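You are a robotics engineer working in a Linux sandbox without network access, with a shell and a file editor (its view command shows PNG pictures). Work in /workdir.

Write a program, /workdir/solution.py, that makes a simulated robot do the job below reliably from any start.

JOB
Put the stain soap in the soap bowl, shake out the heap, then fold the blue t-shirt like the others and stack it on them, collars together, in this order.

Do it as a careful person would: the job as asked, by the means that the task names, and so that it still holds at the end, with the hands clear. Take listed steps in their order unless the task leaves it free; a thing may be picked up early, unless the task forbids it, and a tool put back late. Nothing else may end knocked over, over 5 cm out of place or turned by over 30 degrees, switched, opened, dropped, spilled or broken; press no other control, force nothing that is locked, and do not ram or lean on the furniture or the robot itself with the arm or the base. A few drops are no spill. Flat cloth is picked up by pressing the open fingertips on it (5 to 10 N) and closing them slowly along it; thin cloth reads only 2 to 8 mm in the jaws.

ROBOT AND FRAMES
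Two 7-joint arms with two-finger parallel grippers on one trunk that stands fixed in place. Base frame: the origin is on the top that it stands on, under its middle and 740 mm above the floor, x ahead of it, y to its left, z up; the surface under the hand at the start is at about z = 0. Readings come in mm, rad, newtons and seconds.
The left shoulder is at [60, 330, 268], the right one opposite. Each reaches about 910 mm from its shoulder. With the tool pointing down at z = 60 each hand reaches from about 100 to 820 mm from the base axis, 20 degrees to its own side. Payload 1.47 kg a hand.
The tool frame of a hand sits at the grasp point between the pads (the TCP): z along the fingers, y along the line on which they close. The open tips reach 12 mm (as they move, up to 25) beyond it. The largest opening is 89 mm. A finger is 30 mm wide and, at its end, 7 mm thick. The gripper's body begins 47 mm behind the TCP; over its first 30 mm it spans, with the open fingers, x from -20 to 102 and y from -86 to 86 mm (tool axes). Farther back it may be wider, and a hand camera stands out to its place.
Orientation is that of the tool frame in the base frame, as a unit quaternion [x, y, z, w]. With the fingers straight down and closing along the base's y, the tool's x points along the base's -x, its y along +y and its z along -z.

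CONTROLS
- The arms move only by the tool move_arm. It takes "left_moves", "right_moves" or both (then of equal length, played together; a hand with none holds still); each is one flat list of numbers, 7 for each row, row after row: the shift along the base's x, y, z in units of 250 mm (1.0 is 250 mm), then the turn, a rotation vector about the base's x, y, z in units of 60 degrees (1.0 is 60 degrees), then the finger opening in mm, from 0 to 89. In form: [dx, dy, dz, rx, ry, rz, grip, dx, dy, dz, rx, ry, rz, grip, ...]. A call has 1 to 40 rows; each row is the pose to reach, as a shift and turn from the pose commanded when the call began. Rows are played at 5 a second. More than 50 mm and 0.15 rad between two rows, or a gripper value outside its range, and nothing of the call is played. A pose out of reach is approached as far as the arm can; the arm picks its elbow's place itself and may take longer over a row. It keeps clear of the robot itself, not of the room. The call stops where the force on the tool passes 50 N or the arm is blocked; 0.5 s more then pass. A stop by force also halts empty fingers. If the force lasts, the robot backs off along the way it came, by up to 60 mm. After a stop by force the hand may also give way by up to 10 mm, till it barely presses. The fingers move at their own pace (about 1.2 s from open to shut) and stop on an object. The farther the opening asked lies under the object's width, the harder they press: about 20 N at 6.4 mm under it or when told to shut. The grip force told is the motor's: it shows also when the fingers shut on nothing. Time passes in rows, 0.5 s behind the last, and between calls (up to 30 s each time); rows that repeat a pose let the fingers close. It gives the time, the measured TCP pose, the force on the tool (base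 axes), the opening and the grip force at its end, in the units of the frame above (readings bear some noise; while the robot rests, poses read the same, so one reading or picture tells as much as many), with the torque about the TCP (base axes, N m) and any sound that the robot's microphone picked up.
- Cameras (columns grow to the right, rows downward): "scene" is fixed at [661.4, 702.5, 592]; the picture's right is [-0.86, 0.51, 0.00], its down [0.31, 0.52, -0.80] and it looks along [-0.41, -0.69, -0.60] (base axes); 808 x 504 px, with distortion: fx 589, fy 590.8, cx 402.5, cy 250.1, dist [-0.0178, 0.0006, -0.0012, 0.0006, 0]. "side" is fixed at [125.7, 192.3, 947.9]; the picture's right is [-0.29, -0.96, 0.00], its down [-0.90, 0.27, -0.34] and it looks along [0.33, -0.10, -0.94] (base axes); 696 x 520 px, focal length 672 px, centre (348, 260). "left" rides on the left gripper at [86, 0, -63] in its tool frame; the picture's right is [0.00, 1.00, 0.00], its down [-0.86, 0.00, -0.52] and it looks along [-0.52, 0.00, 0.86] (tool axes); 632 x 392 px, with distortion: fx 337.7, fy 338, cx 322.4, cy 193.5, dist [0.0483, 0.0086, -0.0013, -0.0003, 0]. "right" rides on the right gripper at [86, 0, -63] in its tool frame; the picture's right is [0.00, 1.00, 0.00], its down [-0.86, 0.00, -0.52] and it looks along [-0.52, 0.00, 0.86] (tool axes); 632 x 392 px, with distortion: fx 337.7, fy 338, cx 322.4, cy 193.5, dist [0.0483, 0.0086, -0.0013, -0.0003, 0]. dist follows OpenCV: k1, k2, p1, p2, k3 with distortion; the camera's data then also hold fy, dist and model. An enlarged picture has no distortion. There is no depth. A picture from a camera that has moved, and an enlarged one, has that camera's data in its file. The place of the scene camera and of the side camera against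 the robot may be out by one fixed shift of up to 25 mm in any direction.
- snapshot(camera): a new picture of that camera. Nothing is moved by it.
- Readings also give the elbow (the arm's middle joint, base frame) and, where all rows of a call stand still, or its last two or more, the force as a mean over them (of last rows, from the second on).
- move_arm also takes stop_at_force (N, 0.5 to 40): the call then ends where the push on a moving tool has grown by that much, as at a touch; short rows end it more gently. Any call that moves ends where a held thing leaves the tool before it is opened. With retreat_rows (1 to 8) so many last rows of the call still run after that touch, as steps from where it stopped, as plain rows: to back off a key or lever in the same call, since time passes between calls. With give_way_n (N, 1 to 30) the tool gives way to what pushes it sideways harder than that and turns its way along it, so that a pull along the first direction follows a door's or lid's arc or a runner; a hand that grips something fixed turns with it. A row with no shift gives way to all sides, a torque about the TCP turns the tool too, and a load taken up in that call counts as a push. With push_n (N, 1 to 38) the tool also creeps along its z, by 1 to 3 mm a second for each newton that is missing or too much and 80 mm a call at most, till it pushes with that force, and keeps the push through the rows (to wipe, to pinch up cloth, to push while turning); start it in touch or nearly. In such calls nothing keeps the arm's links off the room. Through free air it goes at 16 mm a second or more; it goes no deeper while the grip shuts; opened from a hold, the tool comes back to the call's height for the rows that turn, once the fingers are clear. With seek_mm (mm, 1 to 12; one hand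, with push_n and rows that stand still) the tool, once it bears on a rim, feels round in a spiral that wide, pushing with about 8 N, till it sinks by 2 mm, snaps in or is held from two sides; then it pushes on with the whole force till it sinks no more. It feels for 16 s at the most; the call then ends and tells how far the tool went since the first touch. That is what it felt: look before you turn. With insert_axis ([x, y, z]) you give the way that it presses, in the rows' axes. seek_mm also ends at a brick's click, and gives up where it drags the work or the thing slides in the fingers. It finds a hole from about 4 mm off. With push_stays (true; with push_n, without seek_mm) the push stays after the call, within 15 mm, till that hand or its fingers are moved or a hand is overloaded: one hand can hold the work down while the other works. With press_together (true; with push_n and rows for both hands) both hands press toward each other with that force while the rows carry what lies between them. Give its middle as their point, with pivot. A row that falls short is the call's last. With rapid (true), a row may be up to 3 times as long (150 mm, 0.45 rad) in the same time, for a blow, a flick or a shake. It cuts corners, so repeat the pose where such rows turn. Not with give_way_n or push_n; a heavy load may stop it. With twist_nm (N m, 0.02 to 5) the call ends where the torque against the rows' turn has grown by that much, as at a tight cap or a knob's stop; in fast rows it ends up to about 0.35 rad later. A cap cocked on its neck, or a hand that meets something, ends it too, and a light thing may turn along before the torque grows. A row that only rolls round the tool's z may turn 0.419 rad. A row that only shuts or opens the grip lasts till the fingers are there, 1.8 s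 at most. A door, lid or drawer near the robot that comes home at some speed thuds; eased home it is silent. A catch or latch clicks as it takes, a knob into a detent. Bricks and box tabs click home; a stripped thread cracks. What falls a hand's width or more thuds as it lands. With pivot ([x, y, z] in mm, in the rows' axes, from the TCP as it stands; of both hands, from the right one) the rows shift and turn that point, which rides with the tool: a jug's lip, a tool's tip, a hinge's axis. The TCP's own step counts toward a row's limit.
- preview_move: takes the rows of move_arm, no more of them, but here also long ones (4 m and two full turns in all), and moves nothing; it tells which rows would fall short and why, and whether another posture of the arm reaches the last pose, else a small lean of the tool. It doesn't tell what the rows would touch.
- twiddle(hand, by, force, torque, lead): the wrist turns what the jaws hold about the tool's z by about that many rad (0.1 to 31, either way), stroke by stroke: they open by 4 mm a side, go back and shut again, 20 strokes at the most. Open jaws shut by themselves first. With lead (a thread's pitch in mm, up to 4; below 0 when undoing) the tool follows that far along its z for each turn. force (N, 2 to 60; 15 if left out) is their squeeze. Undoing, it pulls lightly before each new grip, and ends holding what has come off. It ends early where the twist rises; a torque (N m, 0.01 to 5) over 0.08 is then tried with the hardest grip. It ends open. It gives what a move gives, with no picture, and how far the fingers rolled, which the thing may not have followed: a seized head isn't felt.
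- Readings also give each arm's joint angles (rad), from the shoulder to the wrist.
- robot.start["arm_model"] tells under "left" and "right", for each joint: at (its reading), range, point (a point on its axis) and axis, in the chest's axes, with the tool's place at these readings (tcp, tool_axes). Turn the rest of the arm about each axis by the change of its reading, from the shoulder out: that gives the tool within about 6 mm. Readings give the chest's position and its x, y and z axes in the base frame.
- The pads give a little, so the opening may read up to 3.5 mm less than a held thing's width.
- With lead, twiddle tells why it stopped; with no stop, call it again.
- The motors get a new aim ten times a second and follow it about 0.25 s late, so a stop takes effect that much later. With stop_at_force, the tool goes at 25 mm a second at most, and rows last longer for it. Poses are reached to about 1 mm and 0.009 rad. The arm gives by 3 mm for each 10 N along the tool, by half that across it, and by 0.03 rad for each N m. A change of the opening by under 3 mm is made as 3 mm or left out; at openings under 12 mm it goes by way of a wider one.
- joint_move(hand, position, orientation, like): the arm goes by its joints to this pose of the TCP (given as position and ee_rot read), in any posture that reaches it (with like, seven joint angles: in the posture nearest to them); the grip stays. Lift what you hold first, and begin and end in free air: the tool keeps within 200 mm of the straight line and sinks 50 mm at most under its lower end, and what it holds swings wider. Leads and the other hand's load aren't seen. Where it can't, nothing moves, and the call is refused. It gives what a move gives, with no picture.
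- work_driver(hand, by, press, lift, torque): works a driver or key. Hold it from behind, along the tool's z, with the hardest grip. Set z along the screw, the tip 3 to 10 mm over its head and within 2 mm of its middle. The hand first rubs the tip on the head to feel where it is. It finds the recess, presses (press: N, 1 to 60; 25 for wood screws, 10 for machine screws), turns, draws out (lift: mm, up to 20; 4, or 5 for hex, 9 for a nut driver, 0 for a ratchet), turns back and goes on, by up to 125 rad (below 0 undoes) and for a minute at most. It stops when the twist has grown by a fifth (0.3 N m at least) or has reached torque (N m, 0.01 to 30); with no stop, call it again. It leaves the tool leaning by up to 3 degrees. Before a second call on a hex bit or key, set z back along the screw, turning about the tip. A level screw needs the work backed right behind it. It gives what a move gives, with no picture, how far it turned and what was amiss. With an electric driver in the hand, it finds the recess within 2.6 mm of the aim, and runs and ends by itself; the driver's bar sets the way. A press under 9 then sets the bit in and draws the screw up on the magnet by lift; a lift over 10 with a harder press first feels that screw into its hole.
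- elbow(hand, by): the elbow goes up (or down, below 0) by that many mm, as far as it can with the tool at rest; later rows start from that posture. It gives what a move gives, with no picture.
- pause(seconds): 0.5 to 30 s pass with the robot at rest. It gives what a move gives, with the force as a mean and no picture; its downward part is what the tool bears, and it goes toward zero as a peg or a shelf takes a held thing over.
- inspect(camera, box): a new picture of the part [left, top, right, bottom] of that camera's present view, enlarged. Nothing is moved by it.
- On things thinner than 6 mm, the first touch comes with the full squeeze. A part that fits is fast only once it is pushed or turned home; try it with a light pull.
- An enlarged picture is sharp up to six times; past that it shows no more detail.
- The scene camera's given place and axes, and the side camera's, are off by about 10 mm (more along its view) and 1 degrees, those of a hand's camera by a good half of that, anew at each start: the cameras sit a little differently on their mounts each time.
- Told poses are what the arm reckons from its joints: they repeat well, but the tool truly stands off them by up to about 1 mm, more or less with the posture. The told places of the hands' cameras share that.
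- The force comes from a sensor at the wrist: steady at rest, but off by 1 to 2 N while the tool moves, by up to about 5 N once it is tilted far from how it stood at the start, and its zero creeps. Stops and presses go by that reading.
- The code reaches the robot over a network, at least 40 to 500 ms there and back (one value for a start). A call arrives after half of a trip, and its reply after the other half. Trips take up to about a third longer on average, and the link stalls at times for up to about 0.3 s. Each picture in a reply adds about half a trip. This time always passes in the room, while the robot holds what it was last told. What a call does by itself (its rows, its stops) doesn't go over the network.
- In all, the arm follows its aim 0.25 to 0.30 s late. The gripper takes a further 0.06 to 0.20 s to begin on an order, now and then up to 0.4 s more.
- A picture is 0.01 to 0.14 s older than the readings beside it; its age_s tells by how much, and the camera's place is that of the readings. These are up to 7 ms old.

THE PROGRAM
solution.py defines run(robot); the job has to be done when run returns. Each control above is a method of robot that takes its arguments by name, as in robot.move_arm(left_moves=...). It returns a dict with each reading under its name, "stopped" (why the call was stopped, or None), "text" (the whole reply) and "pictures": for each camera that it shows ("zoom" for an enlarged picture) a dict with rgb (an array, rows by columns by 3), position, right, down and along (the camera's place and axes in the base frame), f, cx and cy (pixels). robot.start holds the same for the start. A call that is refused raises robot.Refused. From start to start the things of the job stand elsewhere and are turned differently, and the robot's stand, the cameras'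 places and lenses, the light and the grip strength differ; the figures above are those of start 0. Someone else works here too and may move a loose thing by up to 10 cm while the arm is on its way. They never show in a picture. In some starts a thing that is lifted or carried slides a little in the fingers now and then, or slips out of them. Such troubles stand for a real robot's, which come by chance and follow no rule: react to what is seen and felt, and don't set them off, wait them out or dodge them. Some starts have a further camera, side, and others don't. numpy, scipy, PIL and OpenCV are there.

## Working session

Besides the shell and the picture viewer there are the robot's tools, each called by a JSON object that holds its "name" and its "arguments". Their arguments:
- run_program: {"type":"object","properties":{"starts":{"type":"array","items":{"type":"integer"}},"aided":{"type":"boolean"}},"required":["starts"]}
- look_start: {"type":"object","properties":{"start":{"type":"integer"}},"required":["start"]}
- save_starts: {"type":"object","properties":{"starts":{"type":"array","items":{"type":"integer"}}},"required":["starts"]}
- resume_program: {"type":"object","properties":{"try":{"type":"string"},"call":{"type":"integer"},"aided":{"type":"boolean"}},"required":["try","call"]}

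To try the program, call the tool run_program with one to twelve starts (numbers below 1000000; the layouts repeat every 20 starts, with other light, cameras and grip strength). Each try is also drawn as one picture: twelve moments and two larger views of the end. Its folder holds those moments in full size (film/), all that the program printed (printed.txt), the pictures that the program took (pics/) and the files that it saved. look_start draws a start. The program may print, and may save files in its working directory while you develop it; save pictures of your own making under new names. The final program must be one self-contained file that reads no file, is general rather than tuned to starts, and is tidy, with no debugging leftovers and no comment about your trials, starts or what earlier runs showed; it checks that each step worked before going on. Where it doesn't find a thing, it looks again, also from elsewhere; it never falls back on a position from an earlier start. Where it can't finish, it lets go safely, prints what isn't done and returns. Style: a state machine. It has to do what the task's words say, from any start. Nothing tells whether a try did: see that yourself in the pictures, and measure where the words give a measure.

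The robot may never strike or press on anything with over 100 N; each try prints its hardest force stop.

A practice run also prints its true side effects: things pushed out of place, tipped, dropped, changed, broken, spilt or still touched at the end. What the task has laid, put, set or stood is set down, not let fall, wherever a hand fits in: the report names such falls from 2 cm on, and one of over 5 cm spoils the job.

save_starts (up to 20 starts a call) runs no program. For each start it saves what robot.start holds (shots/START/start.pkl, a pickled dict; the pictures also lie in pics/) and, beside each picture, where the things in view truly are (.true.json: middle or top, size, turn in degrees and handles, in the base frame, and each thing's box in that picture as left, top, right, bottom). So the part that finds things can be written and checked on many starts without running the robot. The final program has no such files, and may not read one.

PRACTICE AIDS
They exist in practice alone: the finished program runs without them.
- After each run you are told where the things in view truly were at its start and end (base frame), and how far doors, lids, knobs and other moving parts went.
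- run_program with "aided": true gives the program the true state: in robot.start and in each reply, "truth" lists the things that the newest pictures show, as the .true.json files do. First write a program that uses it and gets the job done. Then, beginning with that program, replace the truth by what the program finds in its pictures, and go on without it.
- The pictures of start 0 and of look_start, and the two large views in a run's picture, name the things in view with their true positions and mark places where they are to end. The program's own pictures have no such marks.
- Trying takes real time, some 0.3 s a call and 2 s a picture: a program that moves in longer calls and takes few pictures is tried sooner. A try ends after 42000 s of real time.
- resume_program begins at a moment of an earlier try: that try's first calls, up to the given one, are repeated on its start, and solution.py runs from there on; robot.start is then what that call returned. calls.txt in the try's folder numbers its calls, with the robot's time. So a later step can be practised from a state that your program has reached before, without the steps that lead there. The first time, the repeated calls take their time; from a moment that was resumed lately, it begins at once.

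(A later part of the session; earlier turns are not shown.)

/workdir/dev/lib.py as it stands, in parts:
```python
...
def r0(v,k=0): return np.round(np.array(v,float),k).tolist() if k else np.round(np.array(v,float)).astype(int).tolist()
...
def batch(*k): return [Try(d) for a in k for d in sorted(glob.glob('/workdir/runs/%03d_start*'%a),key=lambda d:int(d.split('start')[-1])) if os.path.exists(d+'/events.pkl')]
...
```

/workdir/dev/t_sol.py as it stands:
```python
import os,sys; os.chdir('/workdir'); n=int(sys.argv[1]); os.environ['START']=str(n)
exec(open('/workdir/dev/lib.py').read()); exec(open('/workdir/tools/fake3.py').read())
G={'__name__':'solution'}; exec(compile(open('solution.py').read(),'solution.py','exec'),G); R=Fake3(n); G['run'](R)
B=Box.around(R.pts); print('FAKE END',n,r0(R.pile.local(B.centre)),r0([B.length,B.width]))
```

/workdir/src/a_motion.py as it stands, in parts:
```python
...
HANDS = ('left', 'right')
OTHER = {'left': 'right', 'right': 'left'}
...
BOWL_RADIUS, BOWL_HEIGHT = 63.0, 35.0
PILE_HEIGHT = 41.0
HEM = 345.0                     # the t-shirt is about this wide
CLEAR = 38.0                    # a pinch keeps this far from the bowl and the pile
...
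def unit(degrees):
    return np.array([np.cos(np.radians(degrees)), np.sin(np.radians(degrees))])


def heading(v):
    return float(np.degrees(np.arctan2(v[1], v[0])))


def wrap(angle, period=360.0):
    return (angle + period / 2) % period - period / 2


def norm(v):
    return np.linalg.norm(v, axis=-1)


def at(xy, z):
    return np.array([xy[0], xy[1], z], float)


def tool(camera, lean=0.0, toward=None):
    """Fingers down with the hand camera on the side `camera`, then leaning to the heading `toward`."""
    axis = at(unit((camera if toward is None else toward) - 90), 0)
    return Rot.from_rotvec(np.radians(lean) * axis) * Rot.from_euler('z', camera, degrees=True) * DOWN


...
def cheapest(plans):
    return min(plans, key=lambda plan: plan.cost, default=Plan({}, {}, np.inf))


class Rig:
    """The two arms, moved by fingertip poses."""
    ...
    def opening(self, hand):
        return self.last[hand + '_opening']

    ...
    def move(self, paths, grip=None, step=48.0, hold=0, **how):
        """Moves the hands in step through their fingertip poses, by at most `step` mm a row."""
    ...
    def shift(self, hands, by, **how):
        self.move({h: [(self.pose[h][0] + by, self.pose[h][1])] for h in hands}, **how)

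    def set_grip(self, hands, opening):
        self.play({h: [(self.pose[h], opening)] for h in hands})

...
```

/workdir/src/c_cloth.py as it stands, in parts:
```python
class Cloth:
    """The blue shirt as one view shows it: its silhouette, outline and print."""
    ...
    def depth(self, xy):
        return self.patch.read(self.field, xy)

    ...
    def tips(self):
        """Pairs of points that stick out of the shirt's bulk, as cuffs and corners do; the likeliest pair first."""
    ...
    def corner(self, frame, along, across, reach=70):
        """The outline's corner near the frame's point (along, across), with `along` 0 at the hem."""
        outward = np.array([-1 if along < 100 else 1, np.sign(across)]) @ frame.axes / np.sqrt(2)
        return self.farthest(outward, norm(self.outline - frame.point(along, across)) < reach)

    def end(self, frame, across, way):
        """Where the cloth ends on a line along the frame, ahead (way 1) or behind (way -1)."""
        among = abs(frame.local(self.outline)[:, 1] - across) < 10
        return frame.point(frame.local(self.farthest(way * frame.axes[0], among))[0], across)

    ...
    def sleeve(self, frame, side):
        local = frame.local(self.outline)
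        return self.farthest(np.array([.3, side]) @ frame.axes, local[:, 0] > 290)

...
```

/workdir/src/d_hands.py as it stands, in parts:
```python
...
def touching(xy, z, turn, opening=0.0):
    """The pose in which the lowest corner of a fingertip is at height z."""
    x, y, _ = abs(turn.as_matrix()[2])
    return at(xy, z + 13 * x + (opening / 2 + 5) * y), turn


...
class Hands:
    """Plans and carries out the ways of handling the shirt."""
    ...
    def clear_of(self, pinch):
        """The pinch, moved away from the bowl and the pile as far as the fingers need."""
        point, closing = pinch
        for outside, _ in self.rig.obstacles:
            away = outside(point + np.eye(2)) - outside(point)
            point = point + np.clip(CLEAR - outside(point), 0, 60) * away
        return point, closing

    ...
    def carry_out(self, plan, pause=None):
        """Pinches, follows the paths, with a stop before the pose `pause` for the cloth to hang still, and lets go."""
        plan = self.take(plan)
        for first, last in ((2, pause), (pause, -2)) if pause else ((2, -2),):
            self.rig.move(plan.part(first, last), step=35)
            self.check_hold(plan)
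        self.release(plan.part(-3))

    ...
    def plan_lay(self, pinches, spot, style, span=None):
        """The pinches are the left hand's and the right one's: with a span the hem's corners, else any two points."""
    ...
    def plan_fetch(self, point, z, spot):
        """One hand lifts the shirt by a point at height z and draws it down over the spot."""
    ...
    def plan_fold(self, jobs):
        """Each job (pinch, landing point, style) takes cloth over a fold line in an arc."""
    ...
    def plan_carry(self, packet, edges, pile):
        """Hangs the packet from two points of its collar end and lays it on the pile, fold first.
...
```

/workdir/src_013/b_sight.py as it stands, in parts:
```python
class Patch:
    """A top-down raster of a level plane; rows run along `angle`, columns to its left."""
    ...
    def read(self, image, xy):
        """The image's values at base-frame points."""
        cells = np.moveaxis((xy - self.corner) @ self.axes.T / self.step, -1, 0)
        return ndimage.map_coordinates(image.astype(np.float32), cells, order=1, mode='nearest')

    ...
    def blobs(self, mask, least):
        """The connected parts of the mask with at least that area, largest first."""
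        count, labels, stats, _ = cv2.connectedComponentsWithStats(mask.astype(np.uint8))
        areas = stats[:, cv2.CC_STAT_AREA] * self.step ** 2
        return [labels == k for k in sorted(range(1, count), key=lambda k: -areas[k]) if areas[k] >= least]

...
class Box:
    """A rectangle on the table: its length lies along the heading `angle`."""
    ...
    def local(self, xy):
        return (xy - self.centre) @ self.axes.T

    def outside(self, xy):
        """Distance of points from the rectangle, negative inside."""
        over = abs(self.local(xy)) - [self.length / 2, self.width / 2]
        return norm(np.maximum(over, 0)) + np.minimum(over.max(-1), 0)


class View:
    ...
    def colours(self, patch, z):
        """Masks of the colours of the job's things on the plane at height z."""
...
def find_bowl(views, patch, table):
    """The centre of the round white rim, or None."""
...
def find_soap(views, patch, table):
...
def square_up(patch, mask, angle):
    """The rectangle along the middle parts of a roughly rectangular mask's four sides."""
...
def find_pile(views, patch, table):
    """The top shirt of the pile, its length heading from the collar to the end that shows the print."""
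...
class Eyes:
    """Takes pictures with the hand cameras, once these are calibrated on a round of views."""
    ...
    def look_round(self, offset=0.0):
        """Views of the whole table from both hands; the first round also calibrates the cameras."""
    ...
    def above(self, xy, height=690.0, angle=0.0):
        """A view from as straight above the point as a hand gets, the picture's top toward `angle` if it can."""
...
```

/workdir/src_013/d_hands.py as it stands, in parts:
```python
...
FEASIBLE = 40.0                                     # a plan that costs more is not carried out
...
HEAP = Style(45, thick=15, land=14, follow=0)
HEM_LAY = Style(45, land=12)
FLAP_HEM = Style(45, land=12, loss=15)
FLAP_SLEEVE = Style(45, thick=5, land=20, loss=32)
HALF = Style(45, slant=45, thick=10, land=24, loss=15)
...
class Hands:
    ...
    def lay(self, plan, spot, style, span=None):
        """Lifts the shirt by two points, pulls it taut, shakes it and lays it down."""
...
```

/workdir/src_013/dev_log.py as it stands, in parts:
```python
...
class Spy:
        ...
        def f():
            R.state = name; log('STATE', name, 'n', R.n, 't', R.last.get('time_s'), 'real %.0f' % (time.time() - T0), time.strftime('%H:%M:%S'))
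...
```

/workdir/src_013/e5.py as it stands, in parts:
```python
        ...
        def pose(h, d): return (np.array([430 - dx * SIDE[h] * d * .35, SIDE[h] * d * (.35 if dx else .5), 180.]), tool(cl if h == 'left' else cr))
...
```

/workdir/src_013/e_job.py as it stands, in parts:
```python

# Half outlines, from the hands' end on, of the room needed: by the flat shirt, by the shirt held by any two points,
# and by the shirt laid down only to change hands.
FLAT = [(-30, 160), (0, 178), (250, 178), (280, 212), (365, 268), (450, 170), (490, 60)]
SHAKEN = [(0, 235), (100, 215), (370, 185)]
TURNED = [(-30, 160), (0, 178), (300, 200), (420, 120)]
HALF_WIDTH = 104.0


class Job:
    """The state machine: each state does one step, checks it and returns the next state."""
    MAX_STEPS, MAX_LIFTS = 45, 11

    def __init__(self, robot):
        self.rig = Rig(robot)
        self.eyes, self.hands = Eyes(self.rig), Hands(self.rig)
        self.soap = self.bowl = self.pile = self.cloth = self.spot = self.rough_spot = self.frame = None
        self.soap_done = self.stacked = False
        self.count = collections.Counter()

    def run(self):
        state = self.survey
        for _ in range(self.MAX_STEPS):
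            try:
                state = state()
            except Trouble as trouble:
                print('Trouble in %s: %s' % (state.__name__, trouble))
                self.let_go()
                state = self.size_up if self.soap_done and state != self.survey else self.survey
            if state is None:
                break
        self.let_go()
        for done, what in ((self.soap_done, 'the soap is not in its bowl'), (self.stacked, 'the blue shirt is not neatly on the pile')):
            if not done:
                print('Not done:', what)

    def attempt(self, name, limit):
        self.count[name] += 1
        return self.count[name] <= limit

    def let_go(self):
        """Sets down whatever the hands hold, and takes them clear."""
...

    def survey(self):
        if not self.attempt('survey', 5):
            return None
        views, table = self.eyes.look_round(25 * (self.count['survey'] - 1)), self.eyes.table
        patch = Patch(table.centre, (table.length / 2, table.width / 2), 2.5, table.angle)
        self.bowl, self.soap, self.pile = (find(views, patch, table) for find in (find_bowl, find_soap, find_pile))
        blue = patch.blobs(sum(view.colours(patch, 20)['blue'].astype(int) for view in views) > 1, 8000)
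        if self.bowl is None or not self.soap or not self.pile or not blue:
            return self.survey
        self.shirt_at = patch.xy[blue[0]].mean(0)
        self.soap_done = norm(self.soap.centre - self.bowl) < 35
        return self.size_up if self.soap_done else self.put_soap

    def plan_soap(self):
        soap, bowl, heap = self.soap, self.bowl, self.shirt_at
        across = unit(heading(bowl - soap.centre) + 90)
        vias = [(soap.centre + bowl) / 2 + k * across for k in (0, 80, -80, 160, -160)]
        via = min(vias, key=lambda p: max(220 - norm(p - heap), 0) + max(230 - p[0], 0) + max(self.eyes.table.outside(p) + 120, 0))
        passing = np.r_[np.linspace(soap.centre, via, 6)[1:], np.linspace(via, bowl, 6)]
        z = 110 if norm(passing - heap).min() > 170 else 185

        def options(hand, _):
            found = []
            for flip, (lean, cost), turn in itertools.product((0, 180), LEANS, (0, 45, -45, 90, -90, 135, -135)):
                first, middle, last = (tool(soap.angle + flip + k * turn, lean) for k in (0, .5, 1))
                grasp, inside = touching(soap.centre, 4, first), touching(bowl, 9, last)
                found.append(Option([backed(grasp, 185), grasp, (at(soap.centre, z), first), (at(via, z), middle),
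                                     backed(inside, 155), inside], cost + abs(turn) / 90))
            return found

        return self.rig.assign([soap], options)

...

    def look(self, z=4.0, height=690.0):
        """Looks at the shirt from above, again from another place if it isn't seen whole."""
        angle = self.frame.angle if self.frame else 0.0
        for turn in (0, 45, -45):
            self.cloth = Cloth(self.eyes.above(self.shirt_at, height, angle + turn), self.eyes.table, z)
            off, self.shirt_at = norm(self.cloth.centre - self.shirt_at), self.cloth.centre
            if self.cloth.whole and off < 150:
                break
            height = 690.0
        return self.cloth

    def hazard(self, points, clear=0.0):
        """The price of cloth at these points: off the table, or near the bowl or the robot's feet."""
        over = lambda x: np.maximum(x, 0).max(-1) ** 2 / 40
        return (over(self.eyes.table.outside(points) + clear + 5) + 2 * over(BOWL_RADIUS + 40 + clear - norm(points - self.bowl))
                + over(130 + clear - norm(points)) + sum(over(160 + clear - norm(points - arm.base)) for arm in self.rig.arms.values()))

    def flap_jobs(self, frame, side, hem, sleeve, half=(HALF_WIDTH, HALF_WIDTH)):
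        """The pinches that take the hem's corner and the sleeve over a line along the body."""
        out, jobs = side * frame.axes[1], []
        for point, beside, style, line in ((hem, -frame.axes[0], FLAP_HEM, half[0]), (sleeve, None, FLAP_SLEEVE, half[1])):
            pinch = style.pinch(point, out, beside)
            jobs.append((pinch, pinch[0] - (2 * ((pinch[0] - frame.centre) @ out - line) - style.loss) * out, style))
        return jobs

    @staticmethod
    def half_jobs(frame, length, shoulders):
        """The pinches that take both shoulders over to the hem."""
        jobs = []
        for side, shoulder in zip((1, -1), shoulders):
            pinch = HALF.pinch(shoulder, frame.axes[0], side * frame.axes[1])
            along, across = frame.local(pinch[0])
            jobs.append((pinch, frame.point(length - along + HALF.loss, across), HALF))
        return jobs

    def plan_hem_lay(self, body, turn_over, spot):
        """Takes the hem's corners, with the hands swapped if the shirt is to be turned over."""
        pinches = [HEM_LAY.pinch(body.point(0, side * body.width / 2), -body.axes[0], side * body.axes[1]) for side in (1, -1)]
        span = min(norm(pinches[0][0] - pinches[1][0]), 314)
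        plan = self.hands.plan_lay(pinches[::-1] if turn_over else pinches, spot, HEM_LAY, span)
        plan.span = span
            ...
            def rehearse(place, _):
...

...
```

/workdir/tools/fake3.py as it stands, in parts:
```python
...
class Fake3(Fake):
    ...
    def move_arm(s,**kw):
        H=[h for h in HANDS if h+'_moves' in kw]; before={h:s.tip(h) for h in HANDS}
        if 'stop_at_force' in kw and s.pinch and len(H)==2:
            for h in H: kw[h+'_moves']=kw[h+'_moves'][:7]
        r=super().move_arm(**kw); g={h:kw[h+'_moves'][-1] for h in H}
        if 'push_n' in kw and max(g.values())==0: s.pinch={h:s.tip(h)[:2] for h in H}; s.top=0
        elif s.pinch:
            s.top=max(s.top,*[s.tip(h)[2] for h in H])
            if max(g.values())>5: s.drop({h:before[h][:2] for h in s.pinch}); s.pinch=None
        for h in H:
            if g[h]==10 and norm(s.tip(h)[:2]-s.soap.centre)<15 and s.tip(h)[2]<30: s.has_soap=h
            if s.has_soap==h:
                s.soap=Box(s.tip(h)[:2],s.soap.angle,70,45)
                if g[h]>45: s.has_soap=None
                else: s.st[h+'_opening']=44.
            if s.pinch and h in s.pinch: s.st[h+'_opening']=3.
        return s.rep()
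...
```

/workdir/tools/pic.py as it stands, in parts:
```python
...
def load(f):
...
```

```bash
cd /workdir && python - <<'E'
s=open('src/e_job.py').read()
head=s[:s.index("    def survey(self):")]
soap=s[s.index("    def plan_soap(self):"):s.index("    def look(self, z=4.0")]
new_head='''

# Half outlines, from the hands' end on, of the room needed: by the flat shirt, by the shirt held by any two points,
# and by the shirt laid down only to change hands.
FLAT = [(-30, 160), (0, 178), (250, 178), (280, 212), (365, 268), (450, 170), (490, 60)]
SHAKEN = [(-45, 225), (100, 215), (370, 185)]
TURNED = [(-30, 160), (0, 178), (300, 200), (420, 120)]
HALF_WIDTH = 102.0


class Job:
    """The state machine. A state either looks and decides, or acts; it returns the next state, or None at the end."""
    MAX_STEPS, MAX_LIFTS, MAX_FOLDINGS = 90, 16, 3

    def __init__(self, robot):
        self.rig = Rig(robot)
        self.eyes, self.hands = Eyes(self.rig), Hands(self.rig)
        self.soap = self.bowl = self.pile = self.cloth = self.shirt_at = None
        self.spot = self.rough_spot = None          # where the shirt is to be folded, and where shaken out
        self.frame = self.shape = None              # the hem's place and heading; the box of the folded shirt
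        self.soap_done = self.stacked = False
        self.count = collections.Counter()

    def run(self):
        state = self.survey
        after_trouble = {self.shake_out: self.size_up, self.lay_flat: self.size_up, self.fetch: self.size_up,
                         self.fold_side: self.check_sides, self.fold_half: self.check_sides, self.stack: self.check_packet}
        for _ in range(self.MAX_STEPS):
            try:
                state = state()
            except Trouble as trouble:
                print('Trouble in %s: %s' % (state.__name__, trouble))
                self.let_go()
                state = after_trouble.get(state, self.survey)
            if state is None:
                break
        self.let_go()
        for done, what in ((self.soap_done, 'the soap is not in its bowl'), (self.stacked, 'the blue shirt is not neatly on the pile')):
            if not done:
                print('Not done:', what)

    def attempt(self, name, limit):
        self.count[name] += 1
        return self.count[name] <= limit

    def let_go(self):
        """Sets down whatever the hands hold, a shirt that hangs from one hand on the free table, and takes them clear."""
        rig = self.rig
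        holding = [h for h in HANDS if rig.grip[h] < 14 and rig.opening(h) > rig.grip[h] + .8]
        upright = lambda hand: tool(heading(rig.pose[hand][1].apply([1, 0, 0])))

        def bring_back():
            if len(holding) == 1 and self.rough_spot and rig.pose[holding[0]][0][2] > 110:
                (hand,), self.shirt_at = holding, self.rough_spot.point(200, 0)
                rig.rest([OTHER[hand]])
                rig.move({hand: [(at(self.rough_spot.point(260, 0), rig.pose[hand][0][2]), rig.pose[hand][1]),
                                 (at(self.rough_spot.point(100, 0), 100), upright(hand))]})

        def lower():
            if holding and max(rig.pose[h][0][2] for h in holding) > 110:
                rig.move({h: [(at(rig.pose[h][0], 110), upright(h))] for h in holding})
            if holding and min(rig.pose[h][0][2] for h in holding) > 25:
                rig.move({h: [touching(rig.pose[h][0], 6, rig.pose[h][1])] for h in holding}, stop_at_force=4)

        def open_up():
            for hand in holding:
                rig.set_grip([hand], min(rig.opening(hand) + 16, 89))

        def rise():
            low = [h for h in HANDS if rig.pose[h][0][2] < 110]
            if low:
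                rig.shift(low, np.array([0, 0, 120.0]))

        for step in (bring_back, lower, open_up, rise, rig.rest):
            try:
                step()
            except Trouble as trouble:
                print('Trouble in letting go:', trouble)

    def survey(self):
        """Finds all the things from a round of views."""
        if not self.attempt('survey', 5):
            return None
        views, table = self.eyes.look_round(25 * (self.count['survey'] - 1)), self.eyes.table
        patch = Patch(table.centre, (table.length / 2, table.width / 2), 2.5, table.angle)
        blue = patch.blobs(sum(view.colours(patch, 20)['blue'].astype(int) for view in views) > 1, 8000)
        self.pile = find_pile(views, patch, table) or self.pile
        if not self.soap_done:
            self.bowl, self.soap = find_bowl(views, patch, table), find_soap(views, patch, table)
        if self.bowl is None or not self.soap or not self.pile or not blue:
            return self.survey
        self.shirt_at = patch.xy[blue[0]].mean(0)
        self.soap_done = norm(self.soap.centre - self.bowl) < 35 or self.soap_done
        return self.choose_spots if self.soap_done else self.put_soap

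'''
soap=soap.replace("return self.size_up if self.soap_done else self.put_soap","return self.choose_spots if self.soap_done else self.put_soap")
rest='''    def look(self, z=4.0, height=690.0):
        """Looks at the shirt from above, again from another place if it isn't seen whole; notes where the bowl is now."""
        angle = self.frame.angle if self.frame else 0.0
        for turn in (0, 45, -45):
            view = self.eyes.above(self.shirt_at, height, angle + turn)
            self.cloth = Cloth(view, self.eyes.table, z)
            off, self.shirt_at = norm(self.cloth.centre - self.shirt_at), self.cloth.centre
            if self.cloth.whole and off < 150:
                break
            height = 690.0
        bowl = find_bowl([view], Patch(self.bowl, 220, 2.0), self.eyes.table)
        self.bowl = self.bowl if bowl is None else bowl
        return self.cloth

    def hazard(self, points):
        """The price of cloth at these points: off the table, or near the bowl, the pile or the robot's feet."""
        over = lambda x: np.maximum(x, 0).max(-1) ** 2 / 40
        return (over(self.eyes.table.outside(points) + 5) + 2 * over(BOWL_RADIUS + 40 - norm(points - self.bowl))
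                + over(25 - self.pile.outside(points)) + over(130 - norm(points))
                + sum(over(160 - norm(points - arm.base)) for arm in self.rig.arms.values()))

    def flap_jobs(self, frame, side, hem, sleeve, half=(HALF_WIDTH, HALF_WIDTH)):
        """The pinches that take the hem's corner and the sleeve over a line along the body."""
        out, jobs = side * frame.axes[1], []
        for point, beside, style, line in ((hem, -frame.axes[0], FLAP_HEM, half[0]), (sleeve, None, FLAP_SLEEVE, half[1])):
            pinch = self.hands.clear_of(style.pinch(point, out, beside))
            jobs.append((pinch, pinch[0] - (2 * ((pinch[0] - frame.centre) @ out - line) - style.loss) * out, style))
        return jobs

    @staticmethod
    def half_jobs(frame, length, shoulders):
        """The pinches that take both shoulders over to the hem."""
        jobs = []
        for side, shoulder in zip((1, -1), shoulders):
            pinch = HALF.pinch(shoulder, frame.axes[0], side * frame.axes[1])
            along, across = frame.local(pinch[0])
            jobs.append((pinch, frame.point(length - along + HALF.loss, across), HALF))
        return jobs

    def plan_hem_lay(self, body, turn_over, spot):
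        """Takes the hem's corners, with the hands swapped if the shirt is to be turned over."""
        pinches = [self.hands.clear_of(HEM_LAY.pinch(body.point(0, side * body.width / 2), -body.axes[0], side * body.axes[1]))
                   for side in (1, -1)]
        return self.hands.plan_lay(pinches[::-1] if turn_over else pinches, spot, HEM_LAY, min(norm(pinches[0][0] - pinches[1][0]), 314))

    def best_place(self, half, angles, rehearse):
        """Where to lay the shirt: clear of everything, at an angle of low price, and with the steps from there in reach."""
        half = np.array(half, float)
        corners = np.r_[half, half[::-1] * [1, -1], half[:1]]
        outline = np.concatenate([np.linspace(a, b, 5) for a, b in zip(corners, corners[1:])])
        outline = np.r_[outline, outline[::2] * [1, .6], outline[::2] * [1, .2]]
        places = np.stack(np.meshgrid(np.arange(150, 620, 10.0), np.arange(-340, 340, 10.0)), -1).reshape(-1, 2)
        found = []
        for angle, price in angles.items():
            points = places[:, None] + outline @ [unit(angle), unit(angle + 90)]
            cost = self.hazard(points) + price + (norm(points.mean(1) - [420, 0]) / 90) ** 2
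            for _ in range(3):
                best = cost.argmin()
                found.append((cost[best], Box(places[best], angle, 0, HEM)))
                cost[norm(places - places[best]) < 45] = np.inf
        place, least = None, np.inf
        for cost, candidate in sorted(found, key=lambda f: f[0])[:24]:
            if cost + 10 < least:
                cost += rehearse(candidate, least - cost)
                place, least = (candidate, cost) if cost < least or not place else (place, least)
        return place

    def rehearse_folding(self, spot, budget):
        """What it would cost to lay and fold the shirt with its hem at the spot, as far as the budget goes."""
        hands, cost = self.hands, 0.0
        plans = [lambda: hands.plan_fold(self.half_jobs(spot, 480, [spot.point(455, side * HALF_WIDTH) for side in (1, -1)]))]
        plans += [lambda side=side: hands.plan_fold(self.flap_jobs(spot, side, spot.point(0, side * 176), spot.point(365, side * 255)))
                  for side in (1, -1)]
        plans += [lambda: self.plan_hem_lay(Box(spot.point(330, 0), spot.angle + 180, 0, HEM), True, spot)]
        for plan in plans:
            cost += plan().cost if cost < budget else 0
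        return cost

    def rehearse_shaking(self, place, _):
        pinches = [(place.point(200, side * 100), place.angle) for side in (1, -1)]
        return (self.hands.plan_lay(pinches, place, HEAP).cost
                + self.plan_hem_lay(Box(place.point(350, 0), place.angle + 180, 0, HEM), True, self.spot).cost)

    def choose_spots(self):
        self.rig.obstacles = [(lambda xy: norm(xy - self.bowl) - BOWL_RADIUS, BOWL_HEIGHT), (lambda xy: self.pile.outside(xy), PILE_HEIGHT)]
        angles = range(-40, 101, 10)
        self.spot = self.best_place(FLAT, {a: (wrap(a - self.pile.angle) / 21) ** 2 for a in angles}, self.rehearse_folding)
        self.rough_spot = self.best_place(SHAKEN, {a: (a / 20) ** 2 for a in angles}, self.rehearse_shaking)
        return self.size_up

    def size_up(self):
        """Looks at how the shirt lies and picks the step that suits it."""
        cloth = self.look(height=690.0 if self.frame else 450.0)
        if self.pile.outside(cloth.centre) < 0:
            return self.check_stack
        body = cloth.body()
        if body and not body.face_up and abs(wrap(body.angle - self.spot.angle)) < 35:
            neck, edges, slack = cloth.neck(body), cloth.edges(body, (60, 140, 220)), 5 * self.count['rough lay']
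            if norm(neck - body.centre) > 478 - 2 * slack and (edges[1] + edges[-1]).min() > 340 - slack:
                self.frame = Box(body.centre, heading(neck - body.centre), norm(neck - body.centre), body.width)
                self.count.update(folding=1)
                self.count['flap'] = self.count['half'] = self.count['carry'] = self.count['rough lay'] = 0
                return self.fold_side
            self.count['rough lay'] = min(self.count['rough lay'] + 1, 3)
        if not self.attempt('lift', self.MAX_LIFTS):
            return None
        return self.lay_flat if body else self.shake_out

    def shake_out(self):
        """Lifts the shirt by two of its ends, or by the nearest points to them that are in reach; now and then by others."""
        cloth, pairs, plans = self.cloth, [], []
        self.count['shake'] += 1
        for a, b in cloth.tips()[self.count['shake'] % 4 == 0:][:3]:
            near = [(tip, point) for tip, other in ((a, b), (b, a)) for point in cloth.beside(other, tip)[:4]]
            pairs += [(a, b)] + sorted(near, key=lambda pair: min(norm(pair[1] - a), norm(pair[1] - b)))
        for rank, pair in enumerate(pairs):
            if cheapest(plans).cost > 12 + 5 * rank:
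                pinches = [cloth.pinch(tip) for tip in pair]
                plans += [self.hands.plan_lay(order, self.rough_spot, HEAP) for order in (pinches, pinches[::-1])]
        if cheapest(plans).cost > 2 * FEASIBLE:
            return self.fetch
        self.frame, self.shirt_at = self.rough_spot, self.rough_spot.point(200, 0)
        self.hands.lay(cheapest(plans), self.rough_spot)
        return self.size_up

    def fetch(self):
        """Brings the shirt to the middle with one hand, from the pile or from where two hands don't reach it."""
        inner = self.cloth.points[self.cloth.depth(self.cloth.points) > min(25, self.cloth.field.max() - 3)]
        on_pile = self.pile.outside(inner) < -35
        inner = inner[on_pile if on_pile.any() else self.pile.outside(inner) > min(CLEAR, self.pile.outside(inner).max() - 3)]
        point = inner[norm(inner - self.rough_spot.point(150, 0)).argmin()]
        plan = self.hands.plan_fetch(point, PILE_HEIGHT * on_pile.any(), self.rough_spot)
        if plan.cost > 2 * FEASIBLE:
            return None
        self.frame, self.shirt_at = self.rough_spot, self.rough_spot.point(250, 0)
        self.hands.carry_out(plan)
        return self.survey if on_pile.any() else self.size_up

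    def lay_flat(self):
        """Lays the shirt face down by its hem; first sideways, where the hands would have to cross for that."""
        body, spot = self.cloth.body(), self.spot
        plan = self.plan_hem_lay(body, body.face_up, spot)
        if plan.cost > 1.5 * FEASIBLE:
            def first_lay(place):
                """The cost of both lays and the plan of the first, which may turn the shirt over or leave that to the second."""
                laid = Box(place.point(-25, 0), place.angle, 0, HEM)
                firsts = {over: self.plan_hem_lay(body, over, place) for over in (False, True)}
                return min(((first.cost + self.plan_hem_lay(laid, body.face_up != over, self.spot).cost, first)
                            for over, first in firsts.items()), key=lambda pair: pair[0])

            spot = self.best_place(TURNED, {a: 0 for a in range(-120, 121, 15)}, lambda place, _: first_lay(place)[0])
            plan = first_lay(spot)[1]
        if plan.cost > 1.5 * FEASIBLE:
            return self.shake_out
        self.frame, self.shirt_at = spot, spot.point(240, 0)
        self.hands.lay(plan, spot)
        return self.size_up

    def sides_out(self):
        """The cloth's reach to each side along the body, and for each side whether its hem and its sleeve are still out."""
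        edges = self.cloth.edges(self.frame, np.linspace(25, self.frame.length - 60, 12))
        return edges, {side: (edges[side][0] > HALF_WIDTH + 35, edges[side][7:].max() > HALF_WIDTH + 45) for side in (1, -1)}

    def fold_side(self):
        """Folds in a side that is still out, with both hands at once where they can."""
        frame, (edges, out) = self.frame, self.sides_out()
        side = 1 if any(out[1]) else -1
        other = edges[-side][[1, -2]] if not any(out[-side]) else np.full(2, HALF_WIDTH)
        jobs = self.flap_jobs(frame, side, frame.point(0, side * edges[side][0]), self.cloth.sleeve(frame, side),
                              HALF_WIDTH + np.clip((HALF_WIDTH - other) / 2, -6, 6))
        jobs = [job for job, needed in zip(jobs, out[side]) if needed]
        plan = self.hands.plan_fold(jobs)
        if plan.cost > 1.5 * FEASIBLE:
            plan = self.hands.plan_fold(jobs[-1:])
        if plan.cost > 1.5 * FEASIBLE:
            return self.shake_out
        self.shirt_at = frame.point(frame.length / 2, 0)
        self.hands.carry_out(plan)
        return self.check_sides

    def measure(self, frame, lengths, widths, beyond):
        """Puts a box round the cloth; tells whether it has these sizes, with no cloth farther than `beyond` out of it."""
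        box = self.shape = square_up(self.cloth.patch, self.cloth.mask, frame.angle)
        more = 15 * (self.count['folding'] >= self.MAX_FOLDINGS)
        return (lengths[0] - more < box.length < lengths[1] + more and widths[0] - more < box.width < widths[1] + more
                and box.outside(self.cloth.outline).max() < beyond + more)

    def check_sides(self):
        cloth, frame = self.look(6), self.frame
        if norm(cloth.neck(frame) - frame.point(frame.length, 0)) > 35:
            return self.size_up
        if np.any(list(self.sides_out()[1].values())):
            return self.fold_side if self.attempt('flap', 4) else self.size_up
        return self.fold_half if self.measure(frame, (450, 510), (180, 236), 22) and self.attempt('half', 3) else self.size_up

    def fold_half(self):
        cloth, strip = self.cloth, self.shape
        frame = Box(strip.point(-strip.length / 2, 0), strip.angle, 0, strip.width)
        length = frame.local(cloth.neck(frame))[0]
        plan = self.hands.plan_fold(self.half_jobs(frame, length, [cloth.corner(frame, length - 25, side * strip.width / 2) for side in (1, -1)]))
        if plan.cost > 1.5 * FEASIBLE:
            return self.shake_out
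        self.hands.carry_out(plan)
        self.shirt_at = frame.point(length / 4, 0)
        return self.check_packet

    def is_neat(self, frame):
        """Whether the cloth is a packet of the pile's size, with half of the print in the middle of its far end."""
        if not self.measure(frame, (218, 262), (192, 240), 15):
            return False
        along, across = self.shape.local(self.cloth.patch.xy[self.cloth.motif]).T
        return len(along) > 2500 and along.min() > 15 and abs(across.mean()) < 25

    def check_packet(self):
        """Looks once more at the pile, and then at the folded shirt."""
        view = self.eyes.above(self.pile.centre, 520)
        self.pile = find_pile([view], Patch(self.pile.centre, 300, 2.0), self.eyes.table) or self.pile
        if self.pile.outside(self.look(14, 520).centre) < 0:
            return self.check_stack
        return self.stack if self.is_neat(self.frame) and self.attempt('carry', 3) else self.size_up

    def stack(self):
        packet = self.shape
        plan = self.hands.plan_carry(packet, {side: self.cloth.end(packet, side * 74, -1) for side in (1, -1)}, self.pile)
        if plan.cost > 3 * FEASIBLE:
            return self.shake_out
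        self.hands.carry_out(plan, pause=6)
        self.frame, self.shirt_at = self.pile, self.pile.centre
        return self.check_stack

    def check_stack(self):
        """Measures the shirt against the pile; takes it off again for another folding if it doesn't fit."""
        self.look(PILE_HEIGHT + 14, 520)
        if self.is_neat(self.pile):
            corners = lambda box: np.array([box.point(a * box.length / 2, b * box.width / 2) for a in (1, -1) for b in (1, -1)])
            self.stacked = abs(self.pile.local(corners(self.shape)) - self.pile.local(corners(self.pile))).max() < 27
        return None if self.stacked or not self.attempt('fetch', self.MAX_FOLDINGS - 1) else self.fetch


def run(robot):
    Job(robot).run()
'''
open('src/e_job.py','w').write(new_head+soap+rest)
E
cat tools/fake.py; sed -n 1,30p dev/t_spot.py
```

```text
"""Kinematics-only stand-in for the robot, to catch code errors and unreachable poses."""
import pickle, json, glob, numpy as np, cv2, sys
from scipy.spatial.transform import Rotation as Rot
exec(open('/workdir/dev/kin.py').read())
class Fake:
    class Refused(Exception): pass
    def __init__(s, n):
        s.start = pickle.load(open(f'/workdir/shots/{n%20}/start.pkl', 'rb')); T = {}
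        for f in glob.glob(f'/workdir/shots/{n%20}/pics/*.true.json'):
            for t in json.load(open(f))['things']: T[t['name']] = t
        s.start['truth'] = list(T.values()); s.st = dict(s.start); s.t = 0
        s.C = {h: Chain(s.start['arm_model'][h], np.array(s.start['chest position'])) for h in ('left', 'right')}
        s.q = {h: s.C[h].at.copy() for h in s.C}
    def rep(s):
        for h in s.C:
            p, R = s.C[h].fk(s.q[h])[:2]; s.st[h + '_position'] = p.tolist(); s.st[h + '_ee_rot'] = Rot.from_matrix(R).as_quat().tolist(); s.st[h + '_joint angles'] = s.q[h].tolist()
        s.st['time_s'] = round(s.t, 1); s.st['text'] = ''
        return dict(s.st)
    def joint_move(s, hand, position, orientation, like):
        s.q[hand], e, a = s.C[hand].ik(like, np.array(position), Rot.from_quat(orientation).as_matrix(), 100); s.t += 4
        return s.rep()
    def balls(s, h):
        t, R, P, A = s.C[h].fk(s.q[h]); out = []
        def seg(a, b, r, n): out.extend(np.r_[a + (b - a) * k, r] for k in np.linspace(0, 1, n))
        seg(P[0] - [0, 0, 230], P[0], 60, 4); seg(P[0], P[2], 62, 6); seg(P[3], P[4], 55, 8); seg(P[4], P[6], 50, 3); seg(P[6], t - 75 * R[:, 2], 46, 3)
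        seg(t - 62 * R[:, 2] - 55 * R[:, 1], t - 62 * R[:, 2] + 55 * R[:, 1], 28, 4); seg(t - 30 * R[:, 2], t + 10 * R[:, 2], 18, 3); seg(t + R @ [86, 0, -70], t + R @ [86, 0, -70], 24, 1)
        return np.array(out)
    def move_arm(s, left_moves=None, right_moves=None, rapid=False, **kw):
        M = {h: np.array(m).reshape(-1, 7) for h, m in (('left', left_moves), ('right', right_moves)) if m is not None}
        Z = {h: s.C[h].fk(s.q[h])[:2] for h in M}; prev = {h: (np.zeros(3), Rot.identity()) for h in M}
        n = len(list(M.values())[0]); s.calls = getattr(s, 'calls', 0) + 1
        for i in range(n):
            for h in M:
                r = M[h][i]; p0, R0 = Z[h]; pp, pr = prev[h]
                dR = Rot.from_rotvec(r[3:6] * np.pi / 3); k = 3 if rapid else 1
                assert np.linalg.norm(r[:3] * 250 - pp) <= 50 * k and (dR * pr.inv()).magnitude() <= .15 * k
                pp = r[:3] * 250; prev[h] = pp, dR; q0 = s.q[h]
                s.q[h], e, a = s.C[h].ik(s.q[h], p0 + pp, dR.as_matrix() @ R0)
                if e > 2 or a > .02 or np.abs(s.q[h] - q0).max() > .9: print('   !! ', s.calls, h, 'row', i, (p0 + pp).round(), round(e), round(a, 2), s.q[h].round(2))
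                s.st[h + '_opening'] = r[6]
            a, b = s.balls('left'), s.balls('right')
            D = np.linalg.norm(a[:, None, :3] - b[None, :, :3], axis=2) - a[:, None, 3] - b[None, :, 3]
            if D.min() < 25: print('   near', s.calls, i, D.min().round(), np.unravel_index(D.argmin(), D.shape))
            for h, x in (('left', a), ('right', b)):
                z = (x[4:24, 2] - x[4:24, 3])
                if z.min() < 50: print('   low', s.calls, h, i, z.min().round(), z.argmin() + 4)
        s.t += n * .2 + .6
        return s.rep()
    def snapshot(s, camera): return s.start
    def pause(s, seconds): s.t += seconds; return s.rep()
exec(open('/workdir/dev/lib.py').read())
def layout(i):
    T={}
    for f in glob.glob(f'/workdir/shots/{i}/pics/*.true.json'):
        for t in json.load(open(f))['things']: T[t['name']]=t
    X={2:((120,-150),(900,200),90),12:((120,-150),(840,200),80),17:(None,(490,-400),0)}.get(i)
    bowl=np.array(T['soap bowl']['centre'][:2] if 'soap bowl' in T else X[0],float)
    r=T.get('folded red t-shirt'); pile=Box(r['centre'][:2],r['yaw']-90,230,205) if r else Box(X[1],X[2],230,205)
    ty={0:30,1:130,16:130,18:75,4:-25,6:-75,10:-75,19:-75,17:-75,7:-124,14:-124}.get(i,-172); tx=250 if i in(7,14,18) else 300
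    table=Box((tx,ty),90,1175,778) if i not in(2,12) else Box((520,15),0,1175,778)
    return T,bowl,pile,table
class R0:
    class Refused(Exception): pass
    def __init__(s,i): s.start=pickle.load(open(f'/workdir/shots/{i}/start.pkl','rb'))
def job(i):
    J=Job(R0(i)); T,J.bowl,J.pile,J.eyes.table=layout(i); return J,T
if __name__=='__main__':
  for i in [int(a) for a in sys.argv[1:]] or range(20):
    J,T=job(i); t=time.time(); s=J.choose_spot(); t=time.time()-t; C=[]; ch=J.rig.assign
    def spy(*a): p=ch(*a); C.append('%d%s'%(min(p.cost,999),''.join(h[0] for h in p.hands))); return p
    J.rig.assign=spy; c=J.rehearse(s); print(i,r0(s.centre),s.angle,'pile',r0([*J.pile.centre,J.pile.angle]),'cost',round(c),C,'%.0fs'%t)
```

```bash
cd /workdir && python - <<'E'
s=open('tools/fake3.py').read()
def rep(a,b):
    global s
    assert s.count(a)==1,(a,s.count(a)); s=s.replace(a,b)
rep("        r=super().move_arm(**kw);","""        if 'push_n' in kw:
            for h in H: kw[h+'_moves']=[0,0,(8+45*(s.pile.outside(before[h][:2])<0)-before[h][2])/250/2,0,0,0,45,0,0,(8+45*(s.pile.outside(before[h][:2])<0)-before[h][2])/250,0,0,0,0]
        r=super().move_arm(**kw);""")
rep("        if s.top>400 and len(E)==1:","        if max(norm(S[h]-E[h]) for h in S)<5: return\n        if s.top>400 and len(E)==1:")
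open('tools/fake3.py','w').write(s)
E
time python dev/t_sol.py 3 2>&1 | cut -c1-260 | tail -70
```

```text
STATE survey n 0 t 0.0 real 0 17:35:17
found bowl [240.74998474 173.05262756] soap [445.7, -253.0, 45.0, 68.9, 44.2] pile [520.4, -512.6, 7.1, 233.4, 208.6] table [300.0, -172.0, 90.0, 1172.0, 764.0]
STATE put_soap n 22 t 48 real 4 17:35:21
let_go
STATE check_soap n 37 t 68.2 real 4 17:35:21
spot [210.0, -120.0, 20.0, 0.0, 345.0] [260.0, -210.0, 20.0, 0.0, 345.0]
STATE size_up n 39 t 72.2 real 21 17:35:38
STATE shake_out n 43 t 81.0 real 22 17:35:39
  preview every row is in reach
take cost 1.9 {'left': ([422, -71, 0], -30, 0, '->', [192, 5, 14], [], ''), 'right': ([620, -200, 0], -35, 0, '->', [346, -418, 14], [], '')}
   fake: up
STATE size_up n 55 t 107.4 real 22 17:35:39
STATE lay_flat n 62 t 124.2 real 23 17:35:40
  preview every row is in reach
take cost 17.6 {'left': ([546, 56, 0], -75, 0, '->', [166, 31, 12], [], ''), 'right': ([626, -247, 0], -75, 0, '->', [273, -264, 15], [], '')}
   fake: flat
STATE size_up n 73 t 150.4 real 23 17:35:40
STATE fold_side n 78 t 163.2 real 23 17:35:40
  preview every row is in reach
take cost 0.6 {'right': ([171, 40, 0], 19, 0, '->', [199, -41, 12], [], ''), 'left': ([473, 237, 0], 19, 0, '->', [564, -20, 20], [], '')}
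   fake: flat
STATE check_sides n 87 t 183.2 real 24 17:35:41
STATE fold_side n 92 t 196.0 real 24 17:35:41
  preview every row is in reach
take cost 17.4 {'left': ([279, -267, 0], 19, 0, '->', [247, -177, 12], [], ''), 'right': ([638, -232, 0], 19, 0, '->', [546, 28, 20], [], '')}
   fake: flat
STATE check_sides n 101 t 216.0 real 24 17:35:41
MEASURE check_sides [437.2, -37.2, 19.3, 485.3, 209.7] out 6 excess -16 pile [520.4, -512.6, 7.1, 233.4, 208.6] rel [-24, 482]
STATE fold_half n 106 t 228.8 real 24 17:35:41
  preview every row is in reach
take cost 11.2 {'left': ([617, 111, 0], -26, 0, '->', [223, -27, 28], [], ''), 'right': ([671, -42, 3], -116, 15, '->', [276, -180, 27], [], '')}
   fake: packet
STATE check_packet n 115 t 250.0 real 25 17:35:42
MEASURE check_packet [322.3, -76.9, 19.1, 240.3, 210.2] out 6 excess -9 pile [520.3, -512.6, 7.0, 232.6, 207.8] rel [-143, 457]
STATE stack n 122 t 266.8 real 25 17:35:42
  preview every row is in reach
take cost 47.9 {'left': ([210, -37, 2], 97, 7, '->', [451, -447, 81], [1, -7, -12, 28, -64, -9, 10, -44, -19], 12), 'right': ([256, -178, 2], -73, 7, '->', [466, -594, 73], [4, -6, -2, 31, -6, -8, 22, 1, 1], 12)}
   fake: packet
STATE check_stack n 132 t 292.4 real 28 17:35:45
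MEASURE check_stack [520.5, -512.6, 7.1, 242.3, 212.2] out 6 excess -9 pile [520.3, -512.6, 7.0, 232.6, 207.8] rel [0, 0]
let_go
END 313.2 real 28
FAKE END 3 [-2, 0] [249, 215]
real	0m28.839s
user	0m32.357s
sys	0m0.365s
```

```bash
cd /workdir && mkdir -p /tmp/fk && (seq 0 19 | OMP_NUM_THREADS=1 OPENBLAS_NUM_THREADS=1 xargs -P2 -I{} sh -c 'python dev/t_sol.py {} > /tmp/fk/{}.txt 2>&1'); for i in $(seq 0 19); do echo "== $i $(grep '^spot' /tmp/fk/$i.txt | head -1) costs: $(grep 'take cost' /tmp/fk/$i.txt | awk '{printf "%s ", $3}') $(grep 'FAKE END' /tmp/fk/$i.txt) $(grep '^END' /tmp/fk/$i.txt)"; grep -h 'Trouble\|!!\|near\|low\|Error\|Not done' /tmp/fk/$i.txt | cut -c1-150 | head -4; done
```

```text
== 0 spot [180.0, -20.0, 20.0, 0.0, 345.0] [270.0, 90.0, 0.0, 0.0, 345.0] costs: 13.9 11.2 5.6 5.6 7.2 19.2  FAKE END 0 [-2, 1] [248, 215] END 321.0 real 18
== 1 spot [190.0, 20.0, 30.0, 0.0, 345.0] [260.0, 260.0, -20.0, 0.0, 345.0] costs: 7.7 15.5 35.1 1.7 10.5 22.3  FAKE END 1 [-3, 1] [249, 215] END 314.6 real 20
   low 14 right 1 43.0 23
   low 30 left 2 50.0 23
   low 31 left 0 46.0 23
   low 31 right 0 47.0 23
== 2 spot [420.0, -260.0, 90.0, 0.0, 345.0] [280.0, -70.0, 10.0, 0.0, 345.0] costs: 5.4 16.2 5.7 0.0 13.3  FAKE END 2 [-342, 482] [248, 214] END 276.0 real 33
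Not done: the blue shirt is not neatly on the pile
== 3 spot [210.0, -120.0, 20.0, 0.0, 345.0] [260.0, -210.0, 20.0, 0.0, 345.0] costs: 1.9 17.6 0.6 17.4 11.2 47.9  FAKE END 3 [-2, 0] [249, 215] END 313.2 real 26
== 4 spot [190.0, 30.0, 10.0, 0.0, 345.0] [280.0, 100.0, -20.0, 0.0, 345.0] costs: 11.6 5.0 4.8 0.0 5.9 17.2  FAKE END 4 [-3, 1] [249, 216] END 317.8 real 16
== 5 spot [190.0, -80.0, 10.0, 0.0, 345.0] [280.0, -110.0, 10.0, 0.0, 345.0] costs: 5.7 20.3 0.4 0.8 8.9 44.3  FAKE END 5 [-2, 1] [249, 215] END 313.0 real 27
== 6 spot [180.0, -10.0, 0.0, 0.0, 345.0] [260.0, -50.0, 0.0, 0.0, 345.0] costs: 15.8 11.6 0.0 8.4 5.1 21.3  FAKE END 6 [-2, 1] [248, 215] END 309.0 real 19
== 7 spot [150.0, -10.0, 0.0, 0.0, 345.0] [230.0, -120.0, 10.0, 0.0, 345.0] costs: 5.3 7.2 3.6 3.1 4.6 28.5  FAKE END 7 [-2, 0] [249, 216] END 313.6 real 19
== 8 spot [180.0, -40.0, 0.0, 0.0, 345.0] [280.0, -90.0, 10.0, 0.0, 345.0] costs: 5.8 9.8 0.0 2.8 5.6 47.1  FAKE END 8 [-2, 1] [248, 216] END 313.6 real 19
== 9 spot [190.0, -80.0, 10.0, 0.0, 345.0] [240.0, -120.0, 20.0, 0.0, 345.0] costs: 4.9 20.0 0.4 1.6 8.1 36.0  FAKE END 9 [-2, 1] [248, 215] END 313.6 real 22
== 10 spot [170.0, -40.0, 10.0, 0.0, 345.0] [280.0, -40.0, 10.0, 0.0, 345.0] costs: 6.7 14.0 3.1 0.0 5.3 19.0  FAKE END 10 [-2, 0] [248, 215] END 308.0 real 21
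== 11 spot [160.0, -10.0, 0.0, 0.0, 345.0] [280.0, -60.0, 10.0, 0.0, 345.0] costs: 5.7 7.2 3.0 3.0 5.4 36.8  FAKE END 11 [-2, 0] [248, 215] END 314.2 real 23
== 12 spot [390.0, -300.0, 80.0, 0.0, 345.0] [300.0, 20.0, -10.0, 0.0, 345.0] costs: 5.3 14.4 6.1 4.5 9.1 122.4  FAKE END 12 [-2, 0] [248, 215] END 325.6 real 35
   near 52 9 23.0 (np.int64(16), np.int64(20))
   near 53 7 23.0 (np.int64(19), np.int64(27))
   near 53 8 16.0 (np.int64(19), np.int64(27))
   near 53 9 9.0 (np.int64(19), np.int64(27))
== 13 spot [190.0, -50.0, 0.0, 0.0, 345.0] [280.0, -90.0, 10.0, 0.0, 345.0] costs: 5.9 11.5 0.1 1.4 5.7 42.7  FAKE END 13 [-3, 1] [248, 215] END 314.2 real 25
== 14 spot [160.0, -40.0, 0.0, 0.0, 345.0] [260.0, -100.0, 0.0, 0.0, 345.0] costs: 6.8 13.8 0.1 10.6 8.8 30.1  FAKE END 14 [-3, 1] [249, 215] END 309.2 real 17
== 15 spot [190.0, -90.0, 10.0, 0.0, 345.0] [290.0, 70.0, -10.0, 0.0, 345.0] costs: 5.9 29.5 0.4 3.0 10.6 32.5  FAKE END 15 [-2, 0] [249, 215] END 318.0 real 37
== 16 spot [180.0, 20.0, 20.0, 0.0, 345.0] [260.0, 230.0, -20.0, 0.0, 345.0] costs: 22.4 7.9 19.6 10.0 7.3 19.0  FAKE END 16 [-3, 0] [249, 215] END 313.6 real 19
   low 14 right 1 43.0 23
   low 30 right 2 50.0 23
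   low 31 right 0 46.0 23
   low 31 right 1 43.0 23
== 17 spot [190.0, 40.0, 0.0, 0.0, 345.0] [280.0, -70.0, 10.0, 0.0, 345.0] costs: 5.8 9.0 3.0 0.1 5.3 20.2  FAKE END 17 [-2, -1] [249, 215] END 314.8 real 25
== 18 spot [160.0, 20.0, 20.0, 0.0, 345.0] [260.0, 130.0, 0.0, 0.0, 345.0] costs: 11.3 6.2 24.2 2.4 8.1 19.9  FAKE END 18 [-2, 0] [249, 215] END 358.2 real 16
   low 14 right 1 43.0 23
   low 31 left 2 49.0 23
   low 32 left 0 46.0 23
   low 32 right 0 47.0 23
== 19 spot [190.0, 40.0, 0.0, 0.0, 345.0] [280.0, 0.0, 0.0, 0.0, 345.0] costs: 8.6 9.1 1.2 0.1 4.8 27.6  FAKE END 19 [-3, 1] [249, 215] END 319.6 real 25
```

```bash
cd /workdir && python - <<'E'
exec(open('/workdir/dev/lib.py').read())
for T in batch(9,10,11):
    if int(T.name)%20 in(2,12,17): print(T.name,r0(T.bowl),r0([*T.pile.centre,T.pile.angle]),r0([*T.table.centre,T.table.angle,T.table.length,T.table.width]),[e['box'] for e in T.E if e['kind']=='spot'])
E
grep -h "take cost" /tmp/fk/12.txt | tail -1
```

```text
42 [119, -148] [801, 226, 87] [472, 0, 180, 1172, 780] [[280.0, -130.0, 60.0, 0.0, 0.0]]
52 [127, -155] [835, 186, 98] [476, 0, 0, 1180, 780] [[280.0, -140.0, 60.0, 0.0, 0.0]]
57 [225, 367] [510, -367, -15] [304, -76, 90, 1172, 772] [[190.0, 0.0, 10.0, 0.0, 0.0]]
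62 [121, -149] [803, 224, 87] [476, 0, 180, 1180, 780] [[400.0, -220.0, 90.0, 0.0, 0.0]]
72 [126, -154] [834, 188, 99] [472, 0, 180, 1172, 780] [[420.0, -210.0, 90.0, 0.0, 0.0]]
take cost 122.4 {'left': ([464, -288, 2], -8, 8, '->', [902, 125, 78], [-3, -8, 2, 16, -29, 9, -8, -39, 1], 24), 'right': ([319, -259, 3], 162, 14, '->', [757, 153, 80], [0, -14, -8, 55, -43, -17, 49, -23, -15], 24)}
```

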